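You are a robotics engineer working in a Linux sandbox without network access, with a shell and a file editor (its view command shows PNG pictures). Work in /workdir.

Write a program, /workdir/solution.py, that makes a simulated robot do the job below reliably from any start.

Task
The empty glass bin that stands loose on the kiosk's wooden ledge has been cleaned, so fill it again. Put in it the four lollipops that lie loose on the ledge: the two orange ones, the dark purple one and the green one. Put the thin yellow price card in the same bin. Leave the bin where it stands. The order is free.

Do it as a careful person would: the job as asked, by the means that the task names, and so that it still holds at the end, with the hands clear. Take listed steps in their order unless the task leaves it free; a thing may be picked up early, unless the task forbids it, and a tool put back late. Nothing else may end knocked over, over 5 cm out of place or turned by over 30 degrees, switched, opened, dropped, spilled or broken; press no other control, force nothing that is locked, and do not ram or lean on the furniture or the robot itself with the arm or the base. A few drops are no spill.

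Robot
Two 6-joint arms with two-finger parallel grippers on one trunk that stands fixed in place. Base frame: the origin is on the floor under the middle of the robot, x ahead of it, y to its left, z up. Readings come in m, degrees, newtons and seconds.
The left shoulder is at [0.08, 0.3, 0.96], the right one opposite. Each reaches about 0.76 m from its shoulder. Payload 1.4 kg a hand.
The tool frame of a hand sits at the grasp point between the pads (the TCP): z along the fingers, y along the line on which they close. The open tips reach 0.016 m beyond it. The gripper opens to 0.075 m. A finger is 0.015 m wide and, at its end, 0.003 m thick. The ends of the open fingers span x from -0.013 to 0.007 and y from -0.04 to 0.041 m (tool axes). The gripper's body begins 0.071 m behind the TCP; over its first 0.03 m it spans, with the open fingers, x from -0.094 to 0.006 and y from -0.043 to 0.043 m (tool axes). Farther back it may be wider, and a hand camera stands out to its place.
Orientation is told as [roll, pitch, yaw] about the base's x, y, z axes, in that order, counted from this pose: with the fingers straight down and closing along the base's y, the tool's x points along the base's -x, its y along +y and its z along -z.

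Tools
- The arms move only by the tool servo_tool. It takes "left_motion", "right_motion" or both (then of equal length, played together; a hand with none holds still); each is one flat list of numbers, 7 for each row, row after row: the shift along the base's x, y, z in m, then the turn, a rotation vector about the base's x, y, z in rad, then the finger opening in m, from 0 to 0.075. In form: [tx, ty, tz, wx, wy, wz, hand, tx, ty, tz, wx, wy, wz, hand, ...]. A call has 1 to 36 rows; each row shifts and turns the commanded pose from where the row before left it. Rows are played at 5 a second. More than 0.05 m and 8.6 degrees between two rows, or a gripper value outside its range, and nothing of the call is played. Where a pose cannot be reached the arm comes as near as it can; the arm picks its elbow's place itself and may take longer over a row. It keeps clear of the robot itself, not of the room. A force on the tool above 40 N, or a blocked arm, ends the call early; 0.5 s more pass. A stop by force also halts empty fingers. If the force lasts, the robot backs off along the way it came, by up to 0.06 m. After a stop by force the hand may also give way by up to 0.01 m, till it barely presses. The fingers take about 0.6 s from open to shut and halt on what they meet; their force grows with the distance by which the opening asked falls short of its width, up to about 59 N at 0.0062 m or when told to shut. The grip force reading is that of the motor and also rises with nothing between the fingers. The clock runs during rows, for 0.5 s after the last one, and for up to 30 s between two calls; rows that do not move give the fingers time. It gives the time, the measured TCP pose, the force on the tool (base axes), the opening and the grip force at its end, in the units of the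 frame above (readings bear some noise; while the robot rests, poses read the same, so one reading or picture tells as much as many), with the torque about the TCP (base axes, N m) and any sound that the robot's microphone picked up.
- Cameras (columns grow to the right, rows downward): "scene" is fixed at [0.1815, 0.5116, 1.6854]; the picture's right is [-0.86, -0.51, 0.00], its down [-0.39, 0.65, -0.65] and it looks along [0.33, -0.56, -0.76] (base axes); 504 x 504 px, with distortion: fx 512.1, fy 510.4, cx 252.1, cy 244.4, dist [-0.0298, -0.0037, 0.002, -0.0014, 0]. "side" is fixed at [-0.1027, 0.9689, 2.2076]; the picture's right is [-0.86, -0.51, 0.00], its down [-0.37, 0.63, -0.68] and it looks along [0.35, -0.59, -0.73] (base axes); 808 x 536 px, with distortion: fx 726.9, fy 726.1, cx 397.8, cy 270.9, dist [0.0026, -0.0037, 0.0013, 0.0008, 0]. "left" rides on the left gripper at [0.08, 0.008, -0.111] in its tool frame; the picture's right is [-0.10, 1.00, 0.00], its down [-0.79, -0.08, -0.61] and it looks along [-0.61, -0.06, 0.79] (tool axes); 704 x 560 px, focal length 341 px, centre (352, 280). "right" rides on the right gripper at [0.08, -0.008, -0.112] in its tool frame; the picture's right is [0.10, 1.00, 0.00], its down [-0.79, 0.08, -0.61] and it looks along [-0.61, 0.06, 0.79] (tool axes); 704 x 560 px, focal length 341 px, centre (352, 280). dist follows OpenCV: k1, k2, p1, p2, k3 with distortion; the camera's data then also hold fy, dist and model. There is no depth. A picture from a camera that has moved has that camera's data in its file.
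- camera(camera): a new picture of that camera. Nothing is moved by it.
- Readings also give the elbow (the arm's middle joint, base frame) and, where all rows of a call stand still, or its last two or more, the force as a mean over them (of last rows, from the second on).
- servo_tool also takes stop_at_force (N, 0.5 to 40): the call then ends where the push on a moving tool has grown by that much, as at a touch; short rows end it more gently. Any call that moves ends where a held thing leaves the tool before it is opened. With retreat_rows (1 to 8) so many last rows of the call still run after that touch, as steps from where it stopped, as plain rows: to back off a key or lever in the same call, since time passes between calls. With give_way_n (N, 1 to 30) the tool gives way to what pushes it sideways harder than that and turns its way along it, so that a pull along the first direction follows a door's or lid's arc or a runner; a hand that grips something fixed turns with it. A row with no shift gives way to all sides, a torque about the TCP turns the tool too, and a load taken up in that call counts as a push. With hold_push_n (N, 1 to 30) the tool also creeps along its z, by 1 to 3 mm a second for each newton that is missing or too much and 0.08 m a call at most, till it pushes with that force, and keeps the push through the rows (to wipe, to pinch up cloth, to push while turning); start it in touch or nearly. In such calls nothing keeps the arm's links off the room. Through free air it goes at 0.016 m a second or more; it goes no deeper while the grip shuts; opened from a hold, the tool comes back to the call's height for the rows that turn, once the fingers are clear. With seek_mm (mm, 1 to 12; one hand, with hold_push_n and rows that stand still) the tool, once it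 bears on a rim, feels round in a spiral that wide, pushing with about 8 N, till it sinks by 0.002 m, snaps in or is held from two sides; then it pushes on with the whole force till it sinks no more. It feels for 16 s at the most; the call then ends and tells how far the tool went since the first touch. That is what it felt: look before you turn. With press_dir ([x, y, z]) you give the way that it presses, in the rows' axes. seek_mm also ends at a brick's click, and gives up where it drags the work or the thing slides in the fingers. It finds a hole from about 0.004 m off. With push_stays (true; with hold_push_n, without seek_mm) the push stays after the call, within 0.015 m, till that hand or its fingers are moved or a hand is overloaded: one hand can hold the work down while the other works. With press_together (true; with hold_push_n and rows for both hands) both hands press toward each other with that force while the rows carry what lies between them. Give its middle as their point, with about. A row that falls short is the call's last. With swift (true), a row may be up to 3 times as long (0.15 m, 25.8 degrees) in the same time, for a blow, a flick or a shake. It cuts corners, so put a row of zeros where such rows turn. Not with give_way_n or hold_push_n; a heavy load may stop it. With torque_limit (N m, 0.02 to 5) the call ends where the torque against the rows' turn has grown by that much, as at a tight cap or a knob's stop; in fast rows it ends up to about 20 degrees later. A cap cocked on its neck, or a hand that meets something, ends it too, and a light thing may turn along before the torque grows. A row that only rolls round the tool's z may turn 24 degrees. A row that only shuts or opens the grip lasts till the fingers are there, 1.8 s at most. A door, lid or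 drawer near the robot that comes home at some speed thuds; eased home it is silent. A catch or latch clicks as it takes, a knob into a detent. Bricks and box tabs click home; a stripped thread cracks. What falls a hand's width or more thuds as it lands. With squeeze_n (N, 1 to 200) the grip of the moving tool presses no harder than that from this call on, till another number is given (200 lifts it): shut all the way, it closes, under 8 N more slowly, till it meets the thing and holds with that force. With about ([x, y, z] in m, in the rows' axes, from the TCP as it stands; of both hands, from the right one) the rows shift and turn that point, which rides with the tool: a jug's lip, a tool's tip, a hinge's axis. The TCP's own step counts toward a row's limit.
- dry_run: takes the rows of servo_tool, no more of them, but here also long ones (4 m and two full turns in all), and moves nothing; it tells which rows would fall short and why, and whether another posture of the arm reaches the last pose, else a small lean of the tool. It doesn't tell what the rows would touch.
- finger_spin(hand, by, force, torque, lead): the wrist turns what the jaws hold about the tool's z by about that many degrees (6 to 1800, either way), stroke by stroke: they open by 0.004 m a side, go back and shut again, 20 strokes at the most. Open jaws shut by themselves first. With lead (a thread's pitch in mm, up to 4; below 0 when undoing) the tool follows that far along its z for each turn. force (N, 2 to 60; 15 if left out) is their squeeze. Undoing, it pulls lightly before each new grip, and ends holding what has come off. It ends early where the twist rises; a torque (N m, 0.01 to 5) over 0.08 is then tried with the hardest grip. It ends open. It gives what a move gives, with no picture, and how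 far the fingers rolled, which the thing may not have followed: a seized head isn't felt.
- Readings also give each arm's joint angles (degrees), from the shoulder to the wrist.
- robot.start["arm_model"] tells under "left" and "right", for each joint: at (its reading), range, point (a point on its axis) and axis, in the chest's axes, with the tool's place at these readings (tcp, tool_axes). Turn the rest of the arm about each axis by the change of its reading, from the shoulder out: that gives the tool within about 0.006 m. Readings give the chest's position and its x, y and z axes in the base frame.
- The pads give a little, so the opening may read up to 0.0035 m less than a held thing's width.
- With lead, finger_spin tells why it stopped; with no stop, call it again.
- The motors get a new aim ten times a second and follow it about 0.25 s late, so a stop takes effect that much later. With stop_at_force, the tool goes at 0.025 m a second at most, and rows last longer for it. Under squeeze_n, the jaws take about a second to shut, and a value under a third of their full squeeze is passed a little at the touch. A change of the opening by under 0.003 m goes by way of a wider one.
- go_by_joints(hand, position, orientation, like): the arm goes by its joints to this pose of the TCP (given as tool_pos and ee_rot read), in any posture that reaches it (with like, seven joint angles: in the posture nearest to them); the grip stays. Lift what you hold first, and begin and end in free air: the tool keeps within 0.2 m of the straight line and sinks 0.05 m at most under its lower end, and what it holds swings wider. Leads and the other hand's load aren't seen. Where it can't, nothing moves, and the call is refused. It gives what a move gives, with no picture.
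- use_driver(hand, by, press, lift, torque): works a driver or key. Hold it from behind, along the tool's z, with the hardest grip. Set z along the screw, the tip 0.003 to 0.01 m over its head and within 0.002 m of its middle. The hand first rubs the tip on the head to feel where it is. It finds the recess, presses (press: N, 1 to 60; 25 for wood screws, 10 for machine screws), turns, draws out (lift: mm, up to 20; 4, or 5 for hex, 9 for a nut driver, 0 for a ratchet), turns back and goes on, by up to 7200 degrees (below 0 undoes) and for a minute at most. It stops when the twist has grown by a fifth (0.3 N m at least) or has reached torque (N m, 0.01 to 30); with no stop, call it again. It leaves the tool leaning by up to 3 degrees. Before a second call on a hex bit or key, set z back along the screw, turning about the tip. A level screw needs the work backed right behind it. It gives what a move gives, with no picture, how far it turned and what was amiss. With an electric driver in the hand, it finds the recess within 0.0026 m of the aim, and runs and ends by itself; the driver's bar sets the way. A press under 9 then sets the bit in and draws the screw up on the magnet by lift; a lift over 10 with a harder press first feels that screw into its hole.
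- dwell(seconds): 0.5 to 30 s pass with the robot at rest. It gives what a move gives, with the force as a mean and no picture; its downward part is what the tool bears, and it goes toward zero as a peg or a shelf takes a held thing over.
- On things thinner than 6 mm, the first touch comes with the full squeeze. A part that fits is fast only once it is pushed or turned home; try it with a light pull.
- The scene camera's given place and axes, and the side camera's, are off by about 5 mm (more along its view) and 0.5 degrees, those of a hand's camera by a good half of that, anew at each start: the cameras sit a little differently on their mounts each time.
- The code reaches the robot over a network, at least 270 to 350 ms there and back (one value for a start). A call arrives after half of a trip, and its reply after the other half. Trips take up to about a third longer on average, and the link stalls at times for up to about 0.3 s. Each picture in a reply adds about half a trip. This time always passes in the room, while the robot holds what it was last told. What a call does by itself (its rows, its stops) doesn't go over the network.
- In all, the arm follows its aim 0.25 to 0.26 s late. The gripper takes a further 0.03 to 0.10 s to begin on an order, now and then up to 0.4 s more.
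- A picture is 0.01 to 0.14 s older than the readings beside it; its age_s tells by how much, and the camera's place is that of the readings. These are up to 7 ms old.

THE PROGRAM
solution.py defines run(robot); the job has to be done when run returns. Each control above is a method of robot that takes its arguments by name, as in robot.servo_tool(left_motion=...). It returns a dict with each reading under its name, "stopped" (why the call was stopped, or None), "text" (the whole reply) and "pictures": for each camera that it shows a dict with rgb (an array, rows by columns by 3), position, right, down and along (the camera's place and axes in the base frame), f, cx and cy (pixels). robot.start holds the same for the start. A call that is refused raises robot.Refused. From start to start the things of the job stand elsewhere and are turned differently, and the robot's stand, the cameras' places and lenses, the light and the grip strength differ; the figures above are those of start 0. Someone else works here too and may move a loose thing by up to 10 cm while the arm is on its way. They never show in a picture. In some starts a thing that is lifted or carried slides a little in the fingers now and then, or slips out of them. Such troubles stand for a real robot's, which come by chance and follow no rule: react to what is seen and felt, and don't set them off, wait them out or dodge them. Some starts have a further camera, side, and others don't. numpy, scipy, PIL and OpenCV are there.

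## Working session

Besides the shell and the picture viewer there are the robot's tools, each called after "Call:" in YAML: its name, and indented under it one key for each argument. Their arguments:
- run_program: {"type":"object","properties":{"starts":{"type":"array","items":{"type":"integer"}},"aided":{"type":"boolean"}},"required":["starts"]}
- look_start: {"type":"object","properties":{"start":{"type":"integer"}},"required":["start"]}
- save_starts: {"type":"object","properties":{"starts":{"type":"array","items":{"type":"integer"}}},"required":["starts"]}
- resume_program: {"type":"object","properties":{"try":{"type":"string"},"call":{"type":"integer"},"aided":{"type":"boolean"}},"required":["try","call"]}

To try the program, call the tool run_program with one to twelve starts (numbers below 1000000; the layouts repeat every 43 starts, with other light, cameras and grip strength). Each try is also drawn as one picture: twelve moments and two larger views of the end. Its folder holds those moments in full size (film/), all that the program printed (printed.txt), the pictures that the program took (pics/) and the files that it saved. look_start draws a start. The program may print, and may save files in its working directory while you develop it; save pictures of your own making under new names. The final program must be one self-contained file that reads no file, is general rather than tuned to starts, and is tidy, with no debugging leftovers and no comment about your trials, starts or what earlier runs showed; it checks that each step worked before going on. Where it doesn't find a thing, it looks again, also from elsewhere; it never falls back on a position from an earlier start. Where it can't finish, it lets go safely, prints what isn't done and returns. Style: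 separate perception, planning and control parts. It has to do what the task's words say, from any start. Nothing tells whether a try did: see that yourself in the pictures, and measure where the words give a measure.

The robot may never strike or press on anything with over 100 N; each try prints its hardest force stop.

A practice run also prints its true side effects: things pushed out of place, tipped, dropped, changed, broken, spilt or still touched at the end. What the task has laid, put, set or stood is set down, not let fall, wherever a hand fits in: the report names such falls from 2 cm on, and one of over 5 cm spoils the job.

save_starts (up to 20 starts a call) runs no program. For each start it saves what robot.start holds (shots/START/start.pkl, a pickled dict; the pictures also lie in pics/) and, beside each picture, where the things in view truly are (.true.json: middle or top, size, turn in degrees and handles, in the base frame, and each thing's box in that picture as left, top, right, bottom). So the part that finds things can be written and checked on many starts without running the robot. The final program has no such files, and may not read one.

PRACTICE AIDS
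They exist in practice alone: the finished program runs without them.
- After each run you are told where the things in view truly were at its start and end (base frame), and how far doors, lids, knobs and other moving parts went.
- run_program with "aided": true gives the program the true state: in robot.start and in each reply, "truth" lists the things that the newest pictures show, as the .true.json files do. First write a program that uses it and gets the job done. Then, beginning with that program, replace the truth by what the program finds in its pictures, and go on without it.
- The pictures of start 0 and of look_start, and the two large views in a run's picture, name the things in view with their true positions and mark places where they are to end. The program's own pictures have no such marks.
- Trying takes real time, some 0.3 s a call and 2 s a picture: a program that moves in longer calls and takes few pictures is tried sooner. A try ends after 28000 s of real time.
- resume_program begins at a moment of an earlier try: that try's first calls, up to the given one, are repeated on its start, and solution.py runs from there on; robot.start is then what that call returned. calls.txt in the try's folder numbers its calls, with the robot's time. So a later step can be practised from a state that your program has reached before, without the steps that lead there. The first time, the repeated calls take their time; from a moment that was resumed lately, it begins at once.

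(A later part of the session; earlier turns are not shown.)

```bash
cd /workdir; cat src/d_plan.py
```

```text
# ======================================================================================
# Planning
# ======================================================================================

TRAVEL_HEIGHT = LEDGE_TOP + 0.095
BALL_GRIP = np.array([-0.001, 0.0, 0.005])
BALL_RELEASE = 0.036
CARD_RELEASE = 0.022
CARD_PINCH_OPENING = 0.03
CARD_BALANCE = 0.015
CARD_PRESS_BEHIND = 0.018
RIM_FROM_ABOVE = BIN_HEIGHT - 0.005
HOPELESS = 150.0
NOTHING = np.zeros((0, 3))
STAGES = np.array([0.0, 0.15, 0.35, 0.65, 1.0])
LINE_OF_SIGHT = unit(np.array([-0.2, 0.0, 1.0]))


def box_points(*ranges):
    return grid(*[np.linspace(low, high, 3) for low, high in ranges])


FINGER_EDGES = np.vstack([np.linspace(FINGER[a], FINGER[b], count)
                          for a, b, count in [(0, 4, 12), (2, 5, 12), (1, 7, 10), (3, 8, 14), (5, 8, 8)]])
BODY_POINTS = np.vstack([box_points((-0.094, 0.007), (-0.045, 0.045), (-0.101, -0.071))] + [
    0.04 * heading(np.arange(6) * np.pi / 3) + [-0.044, 0.0, z] for z in (-0.13, -0.19)])
CAMERA_POINTS = np.vstack([box_points((0.075, 0.101), (-0.013, 0.013), (-0.135, -0.110)),
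                           grid(np.linspace(0.01, 0.07, 7), [-0.007, 0.007], [-0.116])])
LOLLIPOP_POINTS = np.vstack([HEAD_RADIUS * unit(grid(*[[-1.0, 0.0, 1.0]] * 3)),
                             np.outer(np.linspace(0.02, STICK_LENGTH + 0.002, 8), STICK_AXIS)])
CARD_POINTS = grid(*np.outer(CARD_SIZE, np.linspace(-0.5, 0.5, 9)), [0.0])


def both_fingers(opening):
    """Points (..., n, 3) that outline the fingers in the tool frame, for openings (...)."""
    points = FINGER_EDGES + np.multiply.outer(opening, [[0.0, 0.5, 0.0]])
    return np.concatenate([points, points * [1.0, -1.0, 1.0]], -2)


def joined(*point_sets):
    """Several sets of points (..., n, 3) as one, in single precision for speed."""
    batch = np.broadcast_shapes(*[points.shape[:-2] for points in point_sets])
    return np.concatenate([np.broadcast_to(points, batch + points.shape[-2:]) for points in point_sets], -2, dtype="f")


def corner_distance(first, second):
    """The distance from a corner, given how far a point lies beyond each of its two faces."""
    return np.sqrt(np.maximum(first, 0) ** 2 + np.maximum(second, 0) ** 2) + np.minimum(np.maximum(first, second), 0)


def stick_radius(along):
    """A lollipop's thickness along its stick: the wrapper's collar comes first."""
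    return np.where(along < 0.029, 0.005, 0.002)


def stick_from_fingers(pose, frame, narrowest, widest):
    """The least distance of a lollipop's stick from what the fingers sweep between two openings."""
    along = np.linspace(0.017, STICK_LENGTH, 24)
    x, y, z = np.moveaxis(in_frame(pose, place_points(frame, np.outer(along, STICK_AXIS))), -1, 0)
    behind_tip = FINGERTIP[2] - z
    beside = np.maximum(np.maximum(-behind_tip, x - 0.007), -0.68 * (x + 0.005) - 0.74 * behind_tip)
    across = np.maximum(narrowest[..., None] / 2 - np.abs(y), np.abs(y) - widest[..., None] / 2 - 0.003 - behind_tip / 3)
    return (corner_distance(beside, across) - stick_radius(along)).min(-1)


def lollipop_distance(points, lollipops):
    """The least distance of points (..., n, 3) from any of the lollipops."""
    least = np.ones(points.shape[:-2])
    for thing in lollipops:
        x, y, z = np.moveaxis(in_frame(thing.frame @ make_pose(turn(1, STICK_SLOPE), [0, 0, 0]), points), -1, 0)
        aside = y ** 2 + z ** 2
        head = np.sqrt((x ** 2 + aside).min(-1)) - HEAD_RADIUS
        stick = np.sqrt(((x - np.clip(x, 0.0, STICK_LENGTH)) ** 2 + aside).min(-1)) - 0.003
        least = np.minimum(least, np.minimum(head, stick))
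    return least


class Space:
    """The kiosk and the bin, as what a hand must keep clear of."""

    FITTINGS = np.array([
        [(0.005, 0.30), (-0.40, 0.004), (-0.02, 0.074)],   # the wafer cartons
        [(0.030, 0.40), (-0.40, -0.075), (0.00, 0.600)],   # the right glass tower
        [(0.020, 0.40), (0.660, 1.100), (0.00, 0.600)],    # the left glass tower
        [(0.030, 0.20), (0.510, 0.700), (-0.02, 0.008)],   # keys and papers
        [(0.212, 0.50), (-0.40, 1.100), (-0.10, 0.022)],   # goods behind the ledge
        [(0.214, 0.50), (-0.40, 1.100), (0.116, 0.134)],   # the glass shelf
        [(0.240, 0.50), (-0.40, 1.100), (0.116, 0.600)]])  # goods on the shelf
    FAR = 0.03

    def __init__(self, ledge, bin_):
        self.ledge, self.bin = ledge, bin_
        self.boxes = np.float32(self.FITTINGS + np.array([ledge.front, ledge.right_end, LEDGE_TOP])[:, None])

    def over_ledge(self, points, clutter=0.0):
        """The least distance of points (..., n, 3) from the ledge's board and a layer of clutter on it."""
        return corner_distance(np.abs(points[..., 0] - float(self.ledge.front + LEDGE_DEPTH / 2)) - LEDGE_DEPTH / 2,
                               np.maximum(points[..., 2] - LEDGE_TOP - clutter,
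                                          LEDGE_TOP - LEDGE_THICKNESS - points[..., 2])).min(-1)

    def inside_walls(self, points):
        """How far each point lies inside the bin's walls, seen from above."""
        local = np.abs(in_frame(self.bin.frame, points))
        half_length, half_width = (BIN_OUTER / 2 - BIN_WALL).tolist()
        return np.minimum(half_length - local[..., 0], half_width - local[..., 1])

    def inside(self, things):
        return [thing for thing in things if self.inside_walls(thing.position[None])[0] > 0]

    def outside(self, things):
        return [thing for thing in things if self.inside_walls(thing.position[None])[0] <= 0]

    def room(self, points, rim=BIN_HEIGHT):
        """The least distance of points (..., n, 3) from the bin's walls and the kiosk's fittings."""
        sideways = np.abs(self.inside_walls(points) + BIN_WALL / 2) - BIN_WALL / 2
        least = np.minimum(corner_distance(sideways, points[..., 2] - LEDGE_TOP - rim).min(-1), self.FAR)
        axes = np.ascontiguousarray(np.moveaxis(points, -1, 0))
        spans = [(values.min() - self.FAR, values.max() + self.FAR) for values in axes]
        for box in self.boxes:
            if all(low < most and high > fewest for (low, high), (fewest, most) in zip(box, spans)):
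                gaps = [np.maximum(low - values, values - high) for values, (low, high) in zip(axes, box)]
                least = np.minimum(least, np.maximum(np.maximum(gaps[0], gaps[1]), gaps[2]).min(-1))
        return least


def margin(values, least, ample):
    """A cost that is 0 from `ample` on, grows to 1 at `least`, and rises steeply below that."""
    short = np.maximum((ample - values) / (ample - least), 0.0)
    return np.where(short > 1, 25 * short - 24, short ** 2)


def shortfall(values, ample):
    """A cost that is 0 from `ample` on and 1 at 0, and goes on growing."""
    return np.maximum(1 - values / ample, 0.0)


def evolve(cost, bounds, rounds=28, brood=300):
    """The values within bounds (n, 2) with the least cost, and that cost."""
    random = np.random.default_rng(0)
    low, high = np.transpose(bounds)
    values = random.uniform(low, high, (6 * brood, len(low)))
    costs = cost(values)
    for spread in np.geomspace(0.22, 0.02, rounds):
        best = np.argsort(costs)[:brood // 6]
        parents = values[random.choice(best, (2, brood))]
        children = np.where(random.random(parents[0].shape) < 0.1, parents[1], parents[0])
        children += spread * (high - low) * random.normal(size=children.shape) * (random.random(children.shape) < 0.5)
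        values = np.vstack([values[best], np.clip(children, low, high)])
        costs = np.concatenate([costs[best], cost(values[len(best):])])
    return values[costs.argmin()], costs.min()


@dataclass
class Approach:
    """A way (steps, ..., 4, 4) between a pose at a thing, which comes first, and one in free air."""
    way: np.ndarray
    opening: np.ndarray
    cost: np.ndarray = 0.0

    @property
    def pose(self):
        return self.way[0]

    @property
    def clear(self):
        return self.way[-1]


def leaning_up(pose, lean, rise):
    """Shifts (steps, ..., 3) up from a pose, that lean by so much toward the hand's back."""
    back = -unit(pose[..., :3, 2] * [1.0, 1.0, 0.0])
    return np.multiply.outer(STAGES, np.asarray(rise)[..., None] * (UP + np.asarray(lean)[..., None] * back))


def approach_from_above(pose, lean, opening):
    return Approach(shifted(pose, leaning_up(pose, lean, TRAVEL_HEIGHT - pose[..., 2, 3])), opening, 0.3 * lean)


def holding_at(axes, held, middle):
    """The pose with these axes that brings the middle of a held thing to a point (..., 1, 3)."""
    return make_pose(axes, (middle - held[..., None, :3, 3] @ np.swapaxes(axes, -1, -2))[..., 0, :])


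def lowest(pose, points):
    return place_points(pose, points)[..., 2].min(-1)


class Planner:
    """Chooses poses and ways for one arm."""

    def __init__(self, arm, space):
        self.arm, self.space = arm, space
        self.camera = CAMERA_POINTS + [0.0, 0.009 * SIDE[arm.hand], 0.0]

    def bearing(self, point):
        """The azimuth of a point from the arm's base, in degrees."""
        return np.degrees(np.arctan2(*(point - self.arm.base)[1::-1]))

    def attitudes(self, point):
        """Bounds for azimuth, tilt, roll and lean at a point."""
        return [self.bearing(point) + np.array([-80.0, 80.0]), (10.0, 75.0), (-60.0, 60.0), (0.0, 1.3)]

    def hand(self, opening, load=NOTHING):
        return joined(both_fingers(opening), BODY_POINTS, self.camera, load)

    def tightness(self, way, points, rim=BIN_HEIGHT):
        """The cost for the joints, the camera and the points, of poses (steps, ..., 4, 4)."""
        return (2 * margin(self.arm.slack(way).min(0), np.radians(3), np.radians(15))
                + 4 * margin(self.space.room(place_points(way, points), rim).min(0), 0.004, 0.016)
                + 2 * margin(self.space.over_ledge(place_points(way, self.camera)).min(0), 0.003, 0.015))

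    def overhang(self, poses, load):
        """The cost of holding a load where it would miss the ledge if it slipped."""
        if not load.size:
            return 0.0
        middle = place_points(poses, load.mean(-2, keepdims=True))
        return 1.5 * shortfall(middle[..., 0, 0] - self.space.ledge.front, 0.025)

    def crowding(self, poses, opening, load):
        """The cost of poses (..., 4, 4) that should be well away from everything."""
        points = place_points(poses, self.hand(opening, load))
        room = np.minimum(self.space.room(points), self.space.over_ledge(points, 2 * HEAD_RADIUS))
        return margin(room, 0.008, 0.022) + self.overhang(poses, load)

    def route(self, start, goal, opening, load):
        """Poses through which the hand gets from one pose in free air to another."""
        first, last = self.arm.joints_for(np.array([start, goal]))
        limits = self.arm.limits + np.radians([3.0, -3.0])

        def corners(values):
            """Two bends, each given as a share of the way and a shift."""
            bends = np.moveaxis(values.reshape(-1, 2, 4), 1, 0)
            poses = shifted(self.arm.true_pose(first + bends[..., :1] * (last - first)), bends[..., 1:])
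            return np.array(np.broadcast_arrays(first, *np.clip(self.arm.joints_for(poses), *limits.T), last))

        def cost(values):
            bends = corners(values)
            poses = self.arm.true_pose(np.concatenate(np.linspace(bends[:-1], bends[1:], 11, axis=1)))
            steps = np.linalg.norm(np.diff(place_points(poses, self.camera[:1])[..., 0, :], axis=0), axis=-1)
            steps = np.maximum(steps, np.linalg.norm(np.diff(poses[..., :3, 3], axis=0), axis=-1))
            costs = self.crowding(poses, opening, load)
            return costs.max(0) + (steps * (4 + 10 * (costs[1:] + costs[:-1]))).sum(0)

        direct = self.crowding(self.arm.true_pose(np.linspace(first, last, 40)), opening, load)
        if direct.max() <= max(direct[0], direct[-1], 0.2):
            return goal
        shifts = [(-0.18, 0.05), (-0.08, 0.08), (-0.02, 0.08)]
        best = evolve(cost, [(0.0, 0.5), *shifts, (0.5, 1.0), *shifts], rounds=10, brood=48)[0]
        return self.arm.true_pose(corners(best)[1:, 0])

    def viewpoint(self, target, rolls, load):
        """A pose in free air from which the hand's camera looks down on a point, as steeply as it can."""
        def looking(values):
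            azimuth, tilt, roll, distance = values.T
            axes = attitude(azimuth, tilt, roll)
            sight = axes @ LINE_OF_SIGHT
            pose = make_pose(axes, target - distance[..., None] * sight - axes @ self.arm.mount[:3, 3])
            height = lowest(pose, self.hand(WIDE_OPEN, load)) - LEDGE_TOP - BIN_HEIGHT
            return pose, (0.4 * margin(self.arm.slack(pose), np.radians(3), np.radians(15)) + margin(height, 0.01, 0.025)
                          + self.crowding(pose, WIDE_OPEN, load) + 3 * sight[..., 2] + 8 * distance)

        bounds = [self.bearing(target) + np.array([-40.0, 40.0]), (5.0, 85.0), rolls, (0.19, 0.36)]
        return looking(evolve(lambda values: looking(values)[1], bounds, rounds=10, brood=100)[0])[0]

    def take_ball(self, values, lollipop, others):
        """Taking a lollipop by its head, for rows of (azimuth, tilt, roll, lean, opening)."""
        azimuth, tilt, roll, lean, opening = values.T
        axes = attitude(azimuth, tilt, roll)
        pose = make_pose(axes, lollipop.position - axes @ BALL_GRIP)
        lift = np.maximum(LEDGE_TOP + 0.0015 - lowest(pose, both_fingers(opening)), 0.0)
        take = approach_from_above(shifted(pose, lift[..., None] * UP), lean, opening)
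        descent = stick_from_fingers(take.way[:3], lollipop.frame, opening, opening).min(0)
        closing = stick_from_fingers(take.pose, lollipop.frame, np.asarray(2 * HEAD_RADIUS), opening)
        neighbours = lollipop_distance(place_points(take.way[:3], self.hand(opening)), others).min(0)
        take.cost = (take.cost + self.tightness(take.way, self.hand(opening)) + tilt / 60
                     + self.overhang(take.clear, BALL_GRIP[None]) + 3 * margin(-lift, -0.005, 0.0)
                     + 3 * margin(descent, 0.001, 0.006) + 5 * margin(closing, -0.004, 0.003)
                     + 1.5 * margin(opening, 0.037, 0.052) + 1.5 * shortfall(neighbours, 0.004))
        return take

    def put_ball(self, values, held, filled):
        """Laying a held lollipop in the bin, for rows of (azimuth, tilt, roll, lean, x, y, gap below it)."""
        azimuth, tilt, roll, lean, x, y, gap = values.T
        head = place_points(self.space.bin.frame, np.stack([x, y, BIN_FLOOR + HEAD_RADIUS + gap], -1)[..., None, :])
        put = approach_from_above(holding_at(attitude(azimuth, tilt, roll), held, head), lean, BALL_RELEASE)
        load = place_points(held, LOLLIPOP_POINTS)
        laid = place_points(put.pose, load)
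        low = joined(laid, place_points(put.pose, both_fingers(BALL_RELEASE)))
        fall = np.maximum(gap, gap + 0.4 * (laid[..., -1, 2] - head[..., 0, 2]) + 0.005)
        landing = head - np.asarray(gap)[..., None, None] * UP
        put.cost = (put.cost + self.tightness(put.way, self.hand(BALL_RELEASE, load), RIM_FROM_ABOVE)
                    + self.overhang(put.clear, load) + margin(self.space.inside_walls(laid).min(-1), 0.002, 0.010)
                    + 2 * shortfall(self.space.inside_walls(laid[..., -1, :][..., None, :])[..., 0], 0.022)
                    + margin(low[..., 2].min(-1) - LEDGE_TOP - BIN_FLOOR, 0.001, 0.005)
                    + 4 * margin(-fall, -0.042, 0.0) + 250 * fall
                    + shortfall(lollipop_distance(low, filled), 0.005)
                    + 2 * shortfall(lollipop_distance(landing, filled), HEAD_RADIUS))
        return put

    def bin_bounds(self):
        free = BIN_OUTER / 2 - BIN_WALL - HEAD_RADIUS
        return self.attitudes(self.space.bin.position) + [(-free[0], free[0]), (-free[1], free[1]), (0.0, 0.04)]

    def lollipop_to_bin(self, lollipop, others, filled):
        """The best approaches for taking a lollipop and for laying it in the bin."""
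        def both(values):
            take = self.take_ball(values[..., :5], lollipop, others)
            return take, self.put_ball(values[..., 5:], np.linalg.inv(take.pose) @ lollipop.frame, filled)

        bounds = self.attitudes(lollipop.position) + [(0.038, 0.052)] + self.bin_bounds()
        return both(evolve(lambda values: sum(step.cost for step in both(values)), bounds)[0])

    def lollipop_into_bin(self, held, filled):
        """The best approach for laying a held lollipop in the bin."""
        return self.put_ball(evolve(lambda values: self.put_ball(values, held, filled).cost, self.bin_bounds())[0], held, filled)

    def press_on_card(self, values, card):
        """Sliding the card to the ledge's edge, for rows of (azimuth, tilt, roll, y at the edge)."""
        azimuth, tilt, roll, y = values.T
        axes, tips = attitude(azimuth, tilt, roll), both_fingers(0.0)
        pose = make_pose(axes, card.position + [CARD_PRESS_BEHIND, 0.0, 0.0] - axes @ [0.002, 0.0, FINGERTIP[2]])
        pose = shifted(pose, (card.position[2] - lowest(pose, tips))[..., None] * UP)
        goal = np.stack(np.broadcast_arrays(self.space.ledge.front + CARD_BALANCE, y, card.position[2]), -1)
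        slide = np.multiply.outer(STAGES, goal - card.position)
        down, up = (approach_from_above(at, np.zeros_like(y), 0.0) for at in (pose, shifted(pose, slide[-1])))
        swept = place_points(shifted(card.frame, slide[1:]), CARD_POINTS)
        down.cost = (self.tightness(np.concatenate([down.way, shifted(pose, slide), up.way]), self.hand(0.0))
                     + 3 * margin(self.space.room(swept).min(0), -0.002, 0.025) + tilt / 60 + np.abs(roll) / 60
                     + 15 * np.abs(y - card.position[1]))
        return down, up

    def card_to_edge(self, card):
        """The best approaches for the start and the end of the card's slide."""
        bounds = self.attitudes(card.position)[:3] + [card.position[1] + np.array([-0.12, 0.12])]
        return self.press_on_card(evolve(lambda values: self.press_on_card(values, card)[0].cost, bounds, 12, 150)[0], card)

    def take_card(self, values, card, roll):
        """Pinching the card where it juts out, for rows of (azimuth, x and y of the fingertips)."""
        azimuth, x, y = values.T
        axes = attitude(azimuth, 90.0, roll)
        tips = np.stack([x, y, np.full_like(x, card.position[2] + 0.002)], -1)
        pose = make_pose(axes, tips - FINGERTIP[2] * axes[..., 2])
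        take = Approach(shifted(pose, np.multiply.outer(STAGES, -0.055 * axes[..., 2])), CARD_PINCH_OPENING)
        pad = np.abs(in_frame(card.frame, place_points(pose, grid([-0.005, 0.006], [0.0], [0.014, 0.004]))))
        inset = (CARD_SIZE / 2 - pad[..., :2]).min(-1).mean(-1)
        raised = shifted(take.way[::4], (TRAVEL_HEIGHT - LEDGE_TOP) * UP)
        take.cost = (self.tightness(np.concatenate([take.way[::2], raised]), self.hand(take.opening))
                     + 3 * margin(self.space.over_ledge(place_points(pose, self.hand(take.opening))), 0.002, 0.006)
                     + 6 * margin(inset, 0.002, 0.016))
        return take

    def put_card(self, values, held, filled, roll):
        """Laying the held card in the bin, for rows of (azimuth, tilt, lean, x, y, z, extra roll, tilt above)."""
        azimuth, tilt, lean, x, y, z, extra_roll, extra_tilt = values.T
        middle = place_points(self.space.bin.frame, np.stack([x, y, z], -1)[..., None, :])
        axes = attitude(azimuth, tilt + np.multiply.outer(STAGES, extra_tilt), roll + extra_roll)
        poses = make_pose(axes, holding_at(axes[0], held, middle)[..., :3, 3])
        load = place_points(held, CARD_POINTS)
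        rise = LEDGE_TOP + BIN_HEIGHT + 0.015 - lowest(poses[-1], self.hand(0.0, load))
        put = Approach(shifted(poses, leaning_up(poses[0], lean, rise)), CARD_RELEASE)
        laid = place_points(put.pose, load)
        low = joined(laid, place_points(put.pose, both_fingers(CARD_RELEASE)))
        put.cost = (self.tightness(put.way, self.hand(CARD_RELEASE, load)) + self.overhang(put.clear, load) + 0.3 * lean
                    + 3 * margin(self.space.inside_walls(laid).min(-1), 0.002, 0.018)
                    + margin(laid[..., 2].min(-1) - LEDGE_TOP - BIN_FLOOR, 0.0, 0.004)
                    + shortfall(lollipop_distance(low, filled), 0.003) + 6 * margin(-z, -0.062, -0.025))
        return put

    def card_put_bounds(self):
        return [self.attitudes(self.space.bin.position)[0], (20.0, 80.0), (0.0, 1.3),
                (-0.04, 0.04), (-0.03, 0.03), (0.02, 0.065), (-30.0, 30.0), (0.0, 40.0)]

    def card_into_bin(self, held, filled, roll):
        """The best approach for laying the held card in the bin."""
        best = evolve(lambda values: self.put_card(values, held, filled, roll).cost, self.card_put_bounds())[0]
        return self.put_card(best, held, filled, roll)

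    def card_to_bin(self, card, filled):
        """The best approaches for pinching the card and for laying it in the bin."""
        def both(values, roll):
            take = self.take_card(values[..., :3], card, roll)
            return take, self.put_card(values[..., 3:], np.linalg.inv(take.pose) @ card.frame, filled, roll)

        bounds = [(-50.0, 50.0), self.space.ledge.front + np.array([-0.02, 0.0]),
                  card.position[1] + np.array([-0.05, 0.05])] + self.card_put_bounds()
        plans = [both(evolve(lambda values: sum(step.cost for step in both(values, roll)), bounds)[0], roll)
                 for roll in (-90.0, 90.0)]
        return min(plans, key=lambda plan: sum(step.cost for step in plan))
```

```bash
cd /workdir; cat src/e_control.py src/f_job.py; cat dev/rec.py
```

```text
# ======================================================================================
# Control
# ======================================================================================

class Trouble(Exception):
    """A step didn't work out."""


def joint_path(arm, corners, stride):
    """Joint angles along straight pieces between the corners, at most `stride` of tool travel apart."""
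    fine = np.vstack([corners[:1]] + [np.linspace(a, b, 21)[1:] for a, b in zip(corners, corners[1:])])
    poses = arm.pose(fine)
    shift = np.linalg.norm(np.diff(poses[:, :3, 3], axis=0), axis=1)
    spin = Rotation.from_matrix(poses[1:, :3, :3] @ np.swapaxes(poses[:-1, :3, :3], 1, 2)).magnitude()
    progress = np.concatenate([[0.0], np.cumsum(np.maximum(shift / stride, spin / min(0.12, 6 * stride)) + 1e-9)])
    marks = np.linspace(0.0, progress[-1], int(np.ceil(progress[-1])) + 1)
    return np.stack([np.interp(marks, progress, column) for column in fine.T], 1)


class Hand:
    """Moves one hand to true poses, works its fingers and takes its pictures."""

    FRICTION = np.radians([0.19, 0.55, 0.38, 0.27, 0.28, 0.28])
    LONGEST_ROW = np.array([0.048, np.radians(8.4)])
    PRESSING = {"hold_push_n": 3.0, "press_dir": [0.0, 0.0, -1.0]}

    def __init__(self, robot, name):
        self.robot, self.name, self.reply = robot, name, robot.start
        self.arm = Arm(robot.start, name)
        self.asked_opening = WIDE_OPEN
        self.lag = np.zeros(6)
        self.load, self.load_width = NOTHING, 0.0
        self.way_out = None

    @property
    def pose(self):
        return self.arm.true_pose(self.arm.read(self.reply))

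    @property
    def opening(self):
        return self.reply[f"{self.name}_opening"]

    @property
    def holding(self):
        return self.load.size > 0

    def look(self):
        return View(self.robot.camera(camera=self.name)["pictures"][self.name], self.arm, self.opening)

    def play(self, steps, **options):
        """Sends steps (n, 6) of the commanded pose to the arm."""
        parts = 1 + (np.linalg.norm(np.reshape(steps, (-1, 2, 3)), axis=2) / self.LONGEST_ROW).max(1).astype(int)
        rows = np.column_stack([steps / parts[:, None], np.full(len(steps), self.asked_opening)]).repeat(parts, 0)
        for first in range(0, len(rows), 36):
            motion = {f"{self.name}_motion": rows[first:first + 36].ravel().tolist()}
            try:
                self.reply = self.robot.servo_tool(**motion, **options)
            except self.robot.Refused as refusal:
                raise Trouble(f"a move was refused ({refusal})") from refusal
            if self.holding and self.opening < self.load_width / 2:
                self.load = NOTHING
                raise Trouble("what the hand held has slipped out")
            if self.reply["stopped"]:
                raise Trouble(f"a move was stopped ({self.reply['stopped']})")

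    def move(self, poses, stride=0.025):
        """Goes through true poses, straight in the joints, with the command ahead by the joints' friction."""
        poses = np.reshape(poses, (-1, 4, 4))
        path = joint_path(self.arm, np.vstack([self.arm.read(self.reply), self.arm.joints_for(poses)]), stride)
        leads = [self.lag]
        for change in np.diff(path, axis=0):
            leads.append(np.clip(leads[-1] + 6 * change, -self.FRICTION, self.FRICTION))
        aims, self.lag = self.arm.pose(path + leads), np.zeros(6)
        self.play([step_between(a, b) for a, b in zip(aims, aims[1:])])
        behind = path[-1] - self.arm.read(self.reply)
        self.lag = np.clip(leads[-1] + 0.5 * behind, -2 * self.FRICTION, 2 * self.FRICTION)
        if self.distance(poses[-1]) > 0.03:
            raise Trouble("the hand fell short of where it was sent")

    def distance(self, pose):
        return np.linalg.norm(pose[..., :3, 3] - self.pose[:3, 3], axis=-1)

    def settle(self, pose, within, tries):
        """Takes out what is left of the way to a pose."""
        for _ in range(tries):
            if self.distance(pose) > within:
                self.move(pose, stride=0.006)

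    def enter(self, way):
        """Follows a way from its end in free air to its first pose."""
        self.way_out = way
        self.settle(way[-1], within=0.004, tries=1)
        self.move(way[-2:0:-1], stride=0.012)
        self.settle(way[0], within=0.0018, tries=4)

    def withdraw(self):
        """Gets back into free air, if the hand isn't there."""
        if self.way_out is not None:
            passed = min(self.distance(self.way_out).argmin() + 1, len(self.way_out) - 1)
            self.move(self.way_out[passed:], stride=0.012)
            self.way_out = None

    def grip(self, squeeze):
        """Shuts the fingers and gives the width of what is between them."""
        self.asked_opening = 0.0
        self.play(np.zeros((6, 6)), squeeze_n=squeeze)
        return self.opening

    def release(self, opening):
        self.load, self.asked_opening = NOTHING, float(max(opening, self.opening + 0.007))
        self.play(np.zeros((5, 6)))

    def press(self):
        """Lowers the fingertips till they bear lightly on what is under them."""
        self.play(np.zeros((8, 6)), **self.PRESSING)

    def rub(self, shift):
        """Shifts the command by (x, y) while the fingertips keep pressing."""
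        count = int(np.linalg.norm(shift) / 0.002) + 1
        self.play(np.tile([*shift / count, 0.0, 0.0, 0.0, 0.0], (count, 1)), **self.PRESSING)

    def ease_off(self):
        """Ends a press straight upward."""
        self.play(np.tile([0.0, 0.0, 0.006, 0.0, 0.0, 0.0], (5, 1)))
        self.lag = np.zeros(6)


# ======================================================================================
# The job
# ======================================================================================

LOLLIPOPS = 4
ROUNDS = 7
# Poses as (x, y, z, azimuth, tilt, roll) for the left hand; the right one mirrors them.
PARKED = (0.30, 0.38, 1.04, 15, 8, 0)
SURVEY = [(0.41, 0.22, 1.085, -10, 20, 0), (0.48, 0.17, 1.10, 0, 33, 0), (0.50, 0.13, 1.09, -10, 33, 65),
          (0.44, 0.04, 1.09, -30, 33, 0), (0.52, 0.07, 1.10, -25, 38, -70), (0.52, 0.12, 1.09, -35, 52, 10),
          (0.38, 0.15, 1.07, 5, 60, 0), (0.35, 0.19, 1.05, -5, 85, -85)]
# What each hand looks at in a scan, counted from the ledge's right end, and how scans differ.
SCAN = {"left": (0.50, 0.41, 0.32), "right": (0.05, 0.14, 0.23)}
OTHER_VIEWS = [(0.0, 0.0, 0.0), (0.03, 0.03, 0.0), (-0.03, -0.025, 0.0)]
ROLLED = ((50.0, 90.0), (-90.0, -50.0))
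BALL_SQUEEZE = 30.0
BALL_WIDTHS = (0.023, 0.038)
FULL_SQUEEZE = 200.0


def mirrored(hand, x, y, z, azimuth, tilt, roll):
    side = SIDE[hand.name]
    return make_pose(attitude(side * azimuth, tilt, side * roll), [x, side * y, z])


def around(thing, reach):
    return thing.position[:2] + [[-reach], [reach]]


def feasible(*approaches):
    """The first of the approaches, if all of them can be made."""
    if any(approach.cost > HOPELESS for approach in approaches):
        raise Trouble("there is no room for the hand")
    return approaches[0]


class Job:
    """Looks at the ledge, fetches what lies on it, and looks again till nothing is left."""

    def __init__(self, robot):
        self.hands = [Hand(robot, name) for name in HANDS]
        self.space, self.working = None, None
        self.loose, self.card = [], None
        self.filled, self.lollipops_in, self.card_in = [], 0, False

    # ---- Getting about ----

    def planner(self, hand):
        return Planner(hand.arm, self.space)

    def travel(self, hand, goal, opening=WIDE_OPEN):
        """Takes a hand through free air, with the other one out of the way; a load keeps its grip."""
        if self.working is not hand:
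            self.park()
            self.working = hand
        hand.withdraw()
        if not hand.holding:
            hand.asked_opening = float(opening)
        hand.move(self.planner(hand).route(hand.pose, goal, max(hand.opening, hand.asked_opening), hand.load))

    def park(self):
        if self.working:
            self.travel(self.working, mirrored(self.working, *PARKED))
            self.working = None

    def approach(self, hand, approach):
        self.travel(hand, feasible(approach).clear, approach.opening)
        hand.enter(approach.way)

    # ---- Looking ----

    def look_down(self, hand, target, rolls):
        self.travel(hand, self.planner(hand).viewpoint(target, rolls, hand.load))
        return hand.look()

    def look_twice(self, hand, target):
        return [self.look_down(hand, target, rolls) for rolls in ROLLED]

    def survey(self):
        """Calibrates the arms and measures the ledge, with views from elsewhere if the first don't do."""
        arms, views = {hand.name: hand.arm for hand in self.hands}, []
        for hand in self.hands:
            hand.move(mirrored(hand, *PARKED))
        for again in range(3):
            for hand in self.hands:
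                for pose in SURVEY:
                    hand.move(shifted(mirrored(hand, *pose), again * np.array([-0.015, 0.0, 0.005])))
                    views.append(hand.look())
                hand.move(mirrored(hand, *PARKED))
            agreement = Calibration(arms, views).solve()
            bins = find(BIN, views, BIN_AREA, free_height=True)
            if agreement > 0.35 and bins:
                ledge = measure_ledge(arms, views, bins[0])
                self.space = Space(ledge, refine(BIN, views, np.array([*bins[0].place[:2], LEDGE_TOP, bins[0].place[3]])))
                return
        raise Trouble("the bin wasn't found")

    def scan(self, shift):
        """Looks over the whole ledge."""
        ledge, views = self.space.ledge, []
        for hand in self.hands:
            for rolls, order in zip(ROLLED, (1, -1)):
                for along in SCAN[hand.name][::order]:
                    target = np.array([ledge.front + LEDGE_DEPTH / 2, ledge.right_end + along, LEDGE_TOP])
                    views.append(self.look_down(hand, target + shift, rolls))
        if not self.locate_bin(views):
            raise Trouble("the bin isn't in view")
        self.note_contents(views)
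        found = self.space.outside(find(LOLLIPOP, views, ledge.area, tries=16))
        self.loose = [thing for rank, thing in enumerate(found)
                      if thing.certainty > 0.6 or rank < LOLLIPOPS - self.lollipops_in]
        self.card = next(iter(self.space.outside(find(CARD, views, ledge.area))), None)

    def locate_bin(self, views):
        """Notes where the views show the bin; tells whether they do."""
        found = find(BIN, views, self.space.ledge.area)
        if found:
            self.space.bin = found[0]
        return bool(found)

    def note_contents(self, views):
        bin_ = self.space.bin
        found = find(LOLLIPOP, views, around(bin_, 0.08), LEDGE_TOP + BIN_FLOOR, tries=12)
        self.filled = self.space.inside(found)[:LOLLIPOPS]
        self.lollipops_in = max(self.lollipops_in, sum(thing.certainty > 0.5 for thing in self.filled))
        self.card_in |= bool(self.space.inside(find(CARD_IN_BIN, views, around(bin_, 0.05), free_height=True)))

    def look_at_bin(self, hand):
        """Makes sure where the bin stands, and gives the views."""
        target = np.maximum(self.space.bin.position, [self.space.ledge.front + LEDGE_DEPTH / 2, -np.inf, 0.0])
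        views = self.look_twice(hand, target)
        if not self.locate_bin(views):
            raise Trouble("the bin isn't where it was")
        return views

    def look_for(self, hand, thing):
        """The thing as a close look shows it now."""
        area = np.clip(around(thing, 0.11), *self.space.ledge.area)
        found = self.space.outside(find(thing.shape, self.look_twice(hand, thing.position), area, tries=8))
        found.sort(key=lambda other: np.linalg.norm(other.position - thing.position))
        if not found or np.linalg.norm(found[0].position - thing.position) > 0.03:
            raise Trouble(f"a {thing.shape.name} isn't where it was")
        return found[0]

    # ---- Fetching ----

    def deliver(self, hand, take, plan_put):
        """Lays what the hand holds in the bin, or, failing that, back where it was taken."""
        for attempt in range(3):
            try:
                self.look_at_bin(hand)
                put = plan_put()
                self.approach(hand, put)
            except Trouble as trouble:
                if not hand.holding:
                    raise
                print(f"Trying again: {trouble}.")
            else:
                hand.release(put.opening)
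                self.note_contents(self.look_at_bin(hand))
                return
        self.attempt(self.approach, hand, take)
        hand.release(take.opening)
        raise Trouble("the way into the bin is blocked")

    def fetch_lollipop(self, thing):
        others = [other for other in self.loose if other is not thing]

        def plan(hand):
            return self.planner(hand).lollipop_to_bin(thing, others, self.filled)

        hand = min(self.hands, key=lambda hand: sum(step.cost for step in plan(hand)))
        thing = self.look_for(hand, thing)
        take = feasible(*plan(hand))
        self.approach(hand, take)
        width = hand.grip(BALL_SQUEEZE)
        if not BALL_WIDTHS[0] < width < BALL_WIDTHS[1]:
            hand.release(take.opening)
            raise Trouble("the fingers missed a lollipop's head")
        held = np.linalg.inv(hand.pose) @ thing.frame
        held[1, 3] = 0.0
        hand.load, hand.load_width = place_points(held, LOLLIPOP_POINTS), width
        self.loose, before = others, self.lollipops_in
        self.deliver(hand, take, lambda: self.planner(hand).lollipop_into_bin(held, self.filled))
        if self.lollipops_in == before:
            raise Trouble("a lollipop that was laid in the bin isn't seen there")

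    def slide_card(self, hand):
        """Draws the card toward the ledge's edge under the shut fingertips, watching it between strokes."""
        down, up = self.planner(hand).card_to_edge(self.card)
        goal = (self.card.position + (up.pose - down.pose)[:3, 3])[:2]
        self.approach(hand, Approach(shifted(down.way, 0.005 * UP), 0.0, down.cost))
        hand.press()
        first, sent = hand.pose, np.zeros(2)
        try:
            for _ in range(30):
                left, before = goal - self.card.position[:2], hand.pose
                if abs(left[0]) < 0.003 or before[0, 3] < self.space.ledge.front + 0.008 or np.linalg.norm(sent - (before - first)[:2, 3]) > 0.04:
                    break
                stroke = unit(left) * min(np.linalg.norm(left), 0.012)
                hand.rub(stroke)
                sent += stroke
                self.card = refine(CARD, [hand.look()], self.card.place + [*(hand.pose - before)[:2, 3], 0.0, 0.0])
                if self.card.certainty < 0.3:
                    break
            hand.rub(0.5 * ((hand.pose - first)[:2, 3] - sent))
        finally:
            hand.way_out = shifted(up.way, (hand.pose - up.pose)[:3, 3] * [1.0, 1.0, 0.0])
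            hand.ease_off()

    def fetch_card(self):
        hand = min(self.hands, key=lambda hand: self.planner(hand).card_to_edge(self.card)[0].cost)
        self.card = self.look_for(hand, self.card)
        for _ in range(4):
            if self.card.position[0] < self.space.ledge.front + CARD_BALANCE + 0.006:
                break
            self.slide_card(hand)
            self.card = self.look_for(hand, self.card)
        take = feasible(*self.planner(hand).card_to_bin(self.card, self.filled))
        self.approach(hand, take)
        hand.grip(FULL_SQUEEZE)
        held = np.linalg.inv(take.pose) @ self.card.frame
        hand.load, hand.load_width = place_points(held, CARD_POINTS), 0.0
        hand.way_out = shifted(take.pose, np.outer([0.0, 0.02, 0.05], UP))
        hand.withdraw()
        if refine(CARD, [hand.look()], self.card.place).certainty > CARD.least_certainty:
            hand.load = NOTHING
            raise Trouble("the fingers missed the card")
        self.card = None
        roll = 90.0 * np.sign(take.pose[2, 1])
        self.deliver(hand, take, lambda: self.planner(hand).card_into_bin(held, self.filled, roll))
        if not self.card_in:
            raise Trouble("the card that was laid in the bin isn't seen there")

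    # ---- The whole ----

    def attempt(self, step, *arguments):
        """Does a step and tells whether it worked."""
        try:
            step(*arguments)
        except Trouble as trouble:
            print(f"Setback: {trouble}.")
            return False
        return True

    @property
    def undone(self):
        missing = max(LOLLIPOPS - self.lollipops_in, len(self.loose))
        return ([f"{missing} of the lollipops"] if missing else []) + (["the price card"] if self.card or not self.card_in else [])

    def work(self):
        for round_ in range(ROUNDS):
            if not self.attempt(self.scan, np.array(OTHER_VIEWS[round_ % len(OTHER_VIEWS)])):
                continue
            if not self.undone or round_ == ROUNDS - 1 or (round_ > 2 and not self.loose and not self.card):
                return
            for thing in sorted(self.loose, key=lambda thing: thing.position[0]):
                self.attempt(self.fetch_lollipop, thing)
            if self.card and (self.lollipops_in >= LOLLIPOPS or round_ > 1):
                self.attempt(self.fetch_card)


def main(robot):
    job = Job(robot)
    if job.attempt(job.survey):
        job.work()
        any(job.attempt(job.park) for _ in range(3))
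    print(f"Not seen in the bin: {' and '.join(job.undone)}." if job.undone else "The lollipops and the card are in the bin.")


import pickle, time, traceback
np.set_printoptions(linewidth=200, suppress=True, precision=3)
LOGF=open('dbg.txt','w')
def dbg(*a): print(*a,file=LOGF,flush=True)
def att(p):
    z=p[:3,2]; az=np.degrees(np.arctan2(z[1],z[0])); t=np.degrees(np.arccos(-z[2])); R=attitude(az,t).T@p[:3,:3]
    return '%d/%d/%d'%(round(az),round(t),round(np.degrees(np.arctan2(R[1,0],R[0,0]))))
class Rec:
    """development recorder"""
    def __init__(s,robot): s.r=robot; s.start=robot.start; s.Refused=robot.Refused; s.log=[]; s.notes=[]; s.pics=0
    def __getattr__(s,name):
        def call(**kw):
            r=getattr(s.r,name)(**kw)
            c=dict(r); c['pictures']={k:{a:b for a,b in p.items() if a!='rgb'} for k,p in r.get('pictures',{}).items()}
            s.pics+=len(c['pictures'])
            if r.get('stopped'): dbg('  STOPPED',len(s.log)+1,r['stopped'])
            s.log.append((name,kw,c)); return r
        return call
    def save(s):
        st=dict(s.start); st['pictures']={k:{a:b for a,b in p.items() if a!='rgb'} for k,p in st['pictures'].items()}
        pickle.dump((st,s.log,s.notes),open('rec.pkl','wb'))
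def spy(owner,name,tell,before=None):
    f=owner[name] if isinstance(owner,dict) else getattr(owner,name)
    def g(*a,**k):
        if before: before(*a,**k)
        r=f(*a,**k); tell(r,*a,**k); return r
    if isinstance(owner,dict): owner[name]=g
    else: setattr(owner,name,g)
def tr(r):
    """truth of the things of the job"""
    out=[]
    for t in r.get('truth',[]):
        n=t['name']; c=t.get('centre',t.get('top'))
        if n=='price card' or ('lollipop' in n and abs(c[1])<0.36 and c[2]<1.15): out.append('%s(%d %d %d %d)'%(n[0],*np.round(np.array(c)*1e3),t.get('yaw',0)))
    return ' '.join(out)
def run(robot):
    r=Rec(robot); G=globals(); depth=[0]
    at=lambda: '[c%d p%d]'%(len(r.log),r.pics)
    _print=print
    def loud(*a,**k):
        _print(*a,**k)
        if 'file' not in k: dbg(at(),'PRINT',*a)
    G['print']=loud
    def f0(*a,**k): depth[0]+=1; f0.all=[]
    def f1(res,shape,views,*a,**k):
        depth[0]-=1; rest=[t.certainty for t in f0.all if not any(shape.overlap(t,o) for o in res)]
        dbg(at(),'find',shape.name+('-in' if shape is CARD_IN_BIN else ''),len(views),*['%s %.2f;'%(t.place,t.certainty) for t in res],'next %.2f'%max(rest,default=0))
    spy(G,'find',f1,f0)
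    spy(G,'refine',lambda t,shape,views,place,*a,**k: f0.all.append(t) if depth[0] else dbg(at(),'refine',shape.name,len(views),t.place,'d',((t.place-place)*[1e3,1e3,1e3,57.3]).round(1),'%.2f'%t.certainty))
    spy(Calibration,'solve',lambda s,*a: dbg(at(),'calib %.2f'%s))
    def lev(l,arms,views,b):
        dbg(at(),l); r.notes.append(('cal',{h:(a.errors,a.levelling) for h,a in arms.items()},(l.front,l.right_end),[v.wobble for v in views]))
    spy(G,'measure_ledge',lev)
    def en(res,hand,way):
        e=step_between(way[0],hand.pose); dbg(at(),'entered',(e[:3]*1e3).round(1),np.degrees(e[3:]).round(1),'F',hand.reply[hand.name+'_contact_force'],'lows',[round(1e3*(n[4][2,3]-n[3][2,3])) for n in r.notes[en.k:] if n[0]=='move'])
    def en0(*a): en.k=len(r.notes)
    spy(Hand,'enter',en,en0)
    spy(Hand,'grip',lambda w,hand,*a,**k: dbg(at(),'grip',hand.name,w,hand.reply[hand.name+'_grip_force']))
    spy(Hand,'release',lambda w,hand,*a,**k: dbg(at(),'release',hand.name,hand.opening))
    for n in ('press','rub','ease_off'):
        spy(Hand,n,lambda w,hand,*a,n=n: dbg(at(),n,*a,(hand.pose[:3,3]*1e3).round(1),hand.reply[hand.name+'_contact_force'],tr(hand.reply)[-30:]))
    two=lambda tag: lambda p,P,t,*a: dbg(at(),tag,P.arm.hand,t.place,att(p[0].pose),'%.1f'%p[0].cost,'o%.3f'%p[0].opening,att(p[1].pose),'%.1f'%p[1].cost,p[1].pose[:3,3])
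    spy(Planner,'lollipop_to_bin',two('PLAN')); spy(Planner,'card_to_edge',two('DRAG')); spy(Planner,'card_to_bin',two('CARD'))
    def put(p,P,held,*a):
        dbg(at(),'PUT',att(p.pose),'%.1f'%p.cost,(p.pose@held)[:3,3]); r.notes.append(('put',len(r.log),p.way,held))
    spy(Planner,'lollipop_into_bin',put); spy(Planner,'card_into_bin',put)
    def ro(res,P,start,goal,opening,load):
        q=joint_path(P.arm,P.arm.joints_for(np.concatenate([start[None],np.reshape(res,(-1,4,4))])),0.008); pts=place_points(P.arm.true_pose(q),P.hand(opening,load))
        room=P.space.room(pts); k=room.argmin()
        if room[k]<0.008 and 1<k<len(q)-2: dbg(at(),'tight route %.1f'%(room[k]*1e3),k,len(q),att(start),att(goal))
    spy(Planner,'route',ro)
    spy(Hand,'move',lambda res,hand,poses,*a,**k: r.notes.append(('move',len(r.log),hand.name,np.reshape(poses,(-1,4,4))[-1],hand.pose)))
    if 'more_spies' in G: more_spies(r,at)
    try: main(r)
    finally:
        r.save(); dbg('cpu %.0f'%time.process_time())
```

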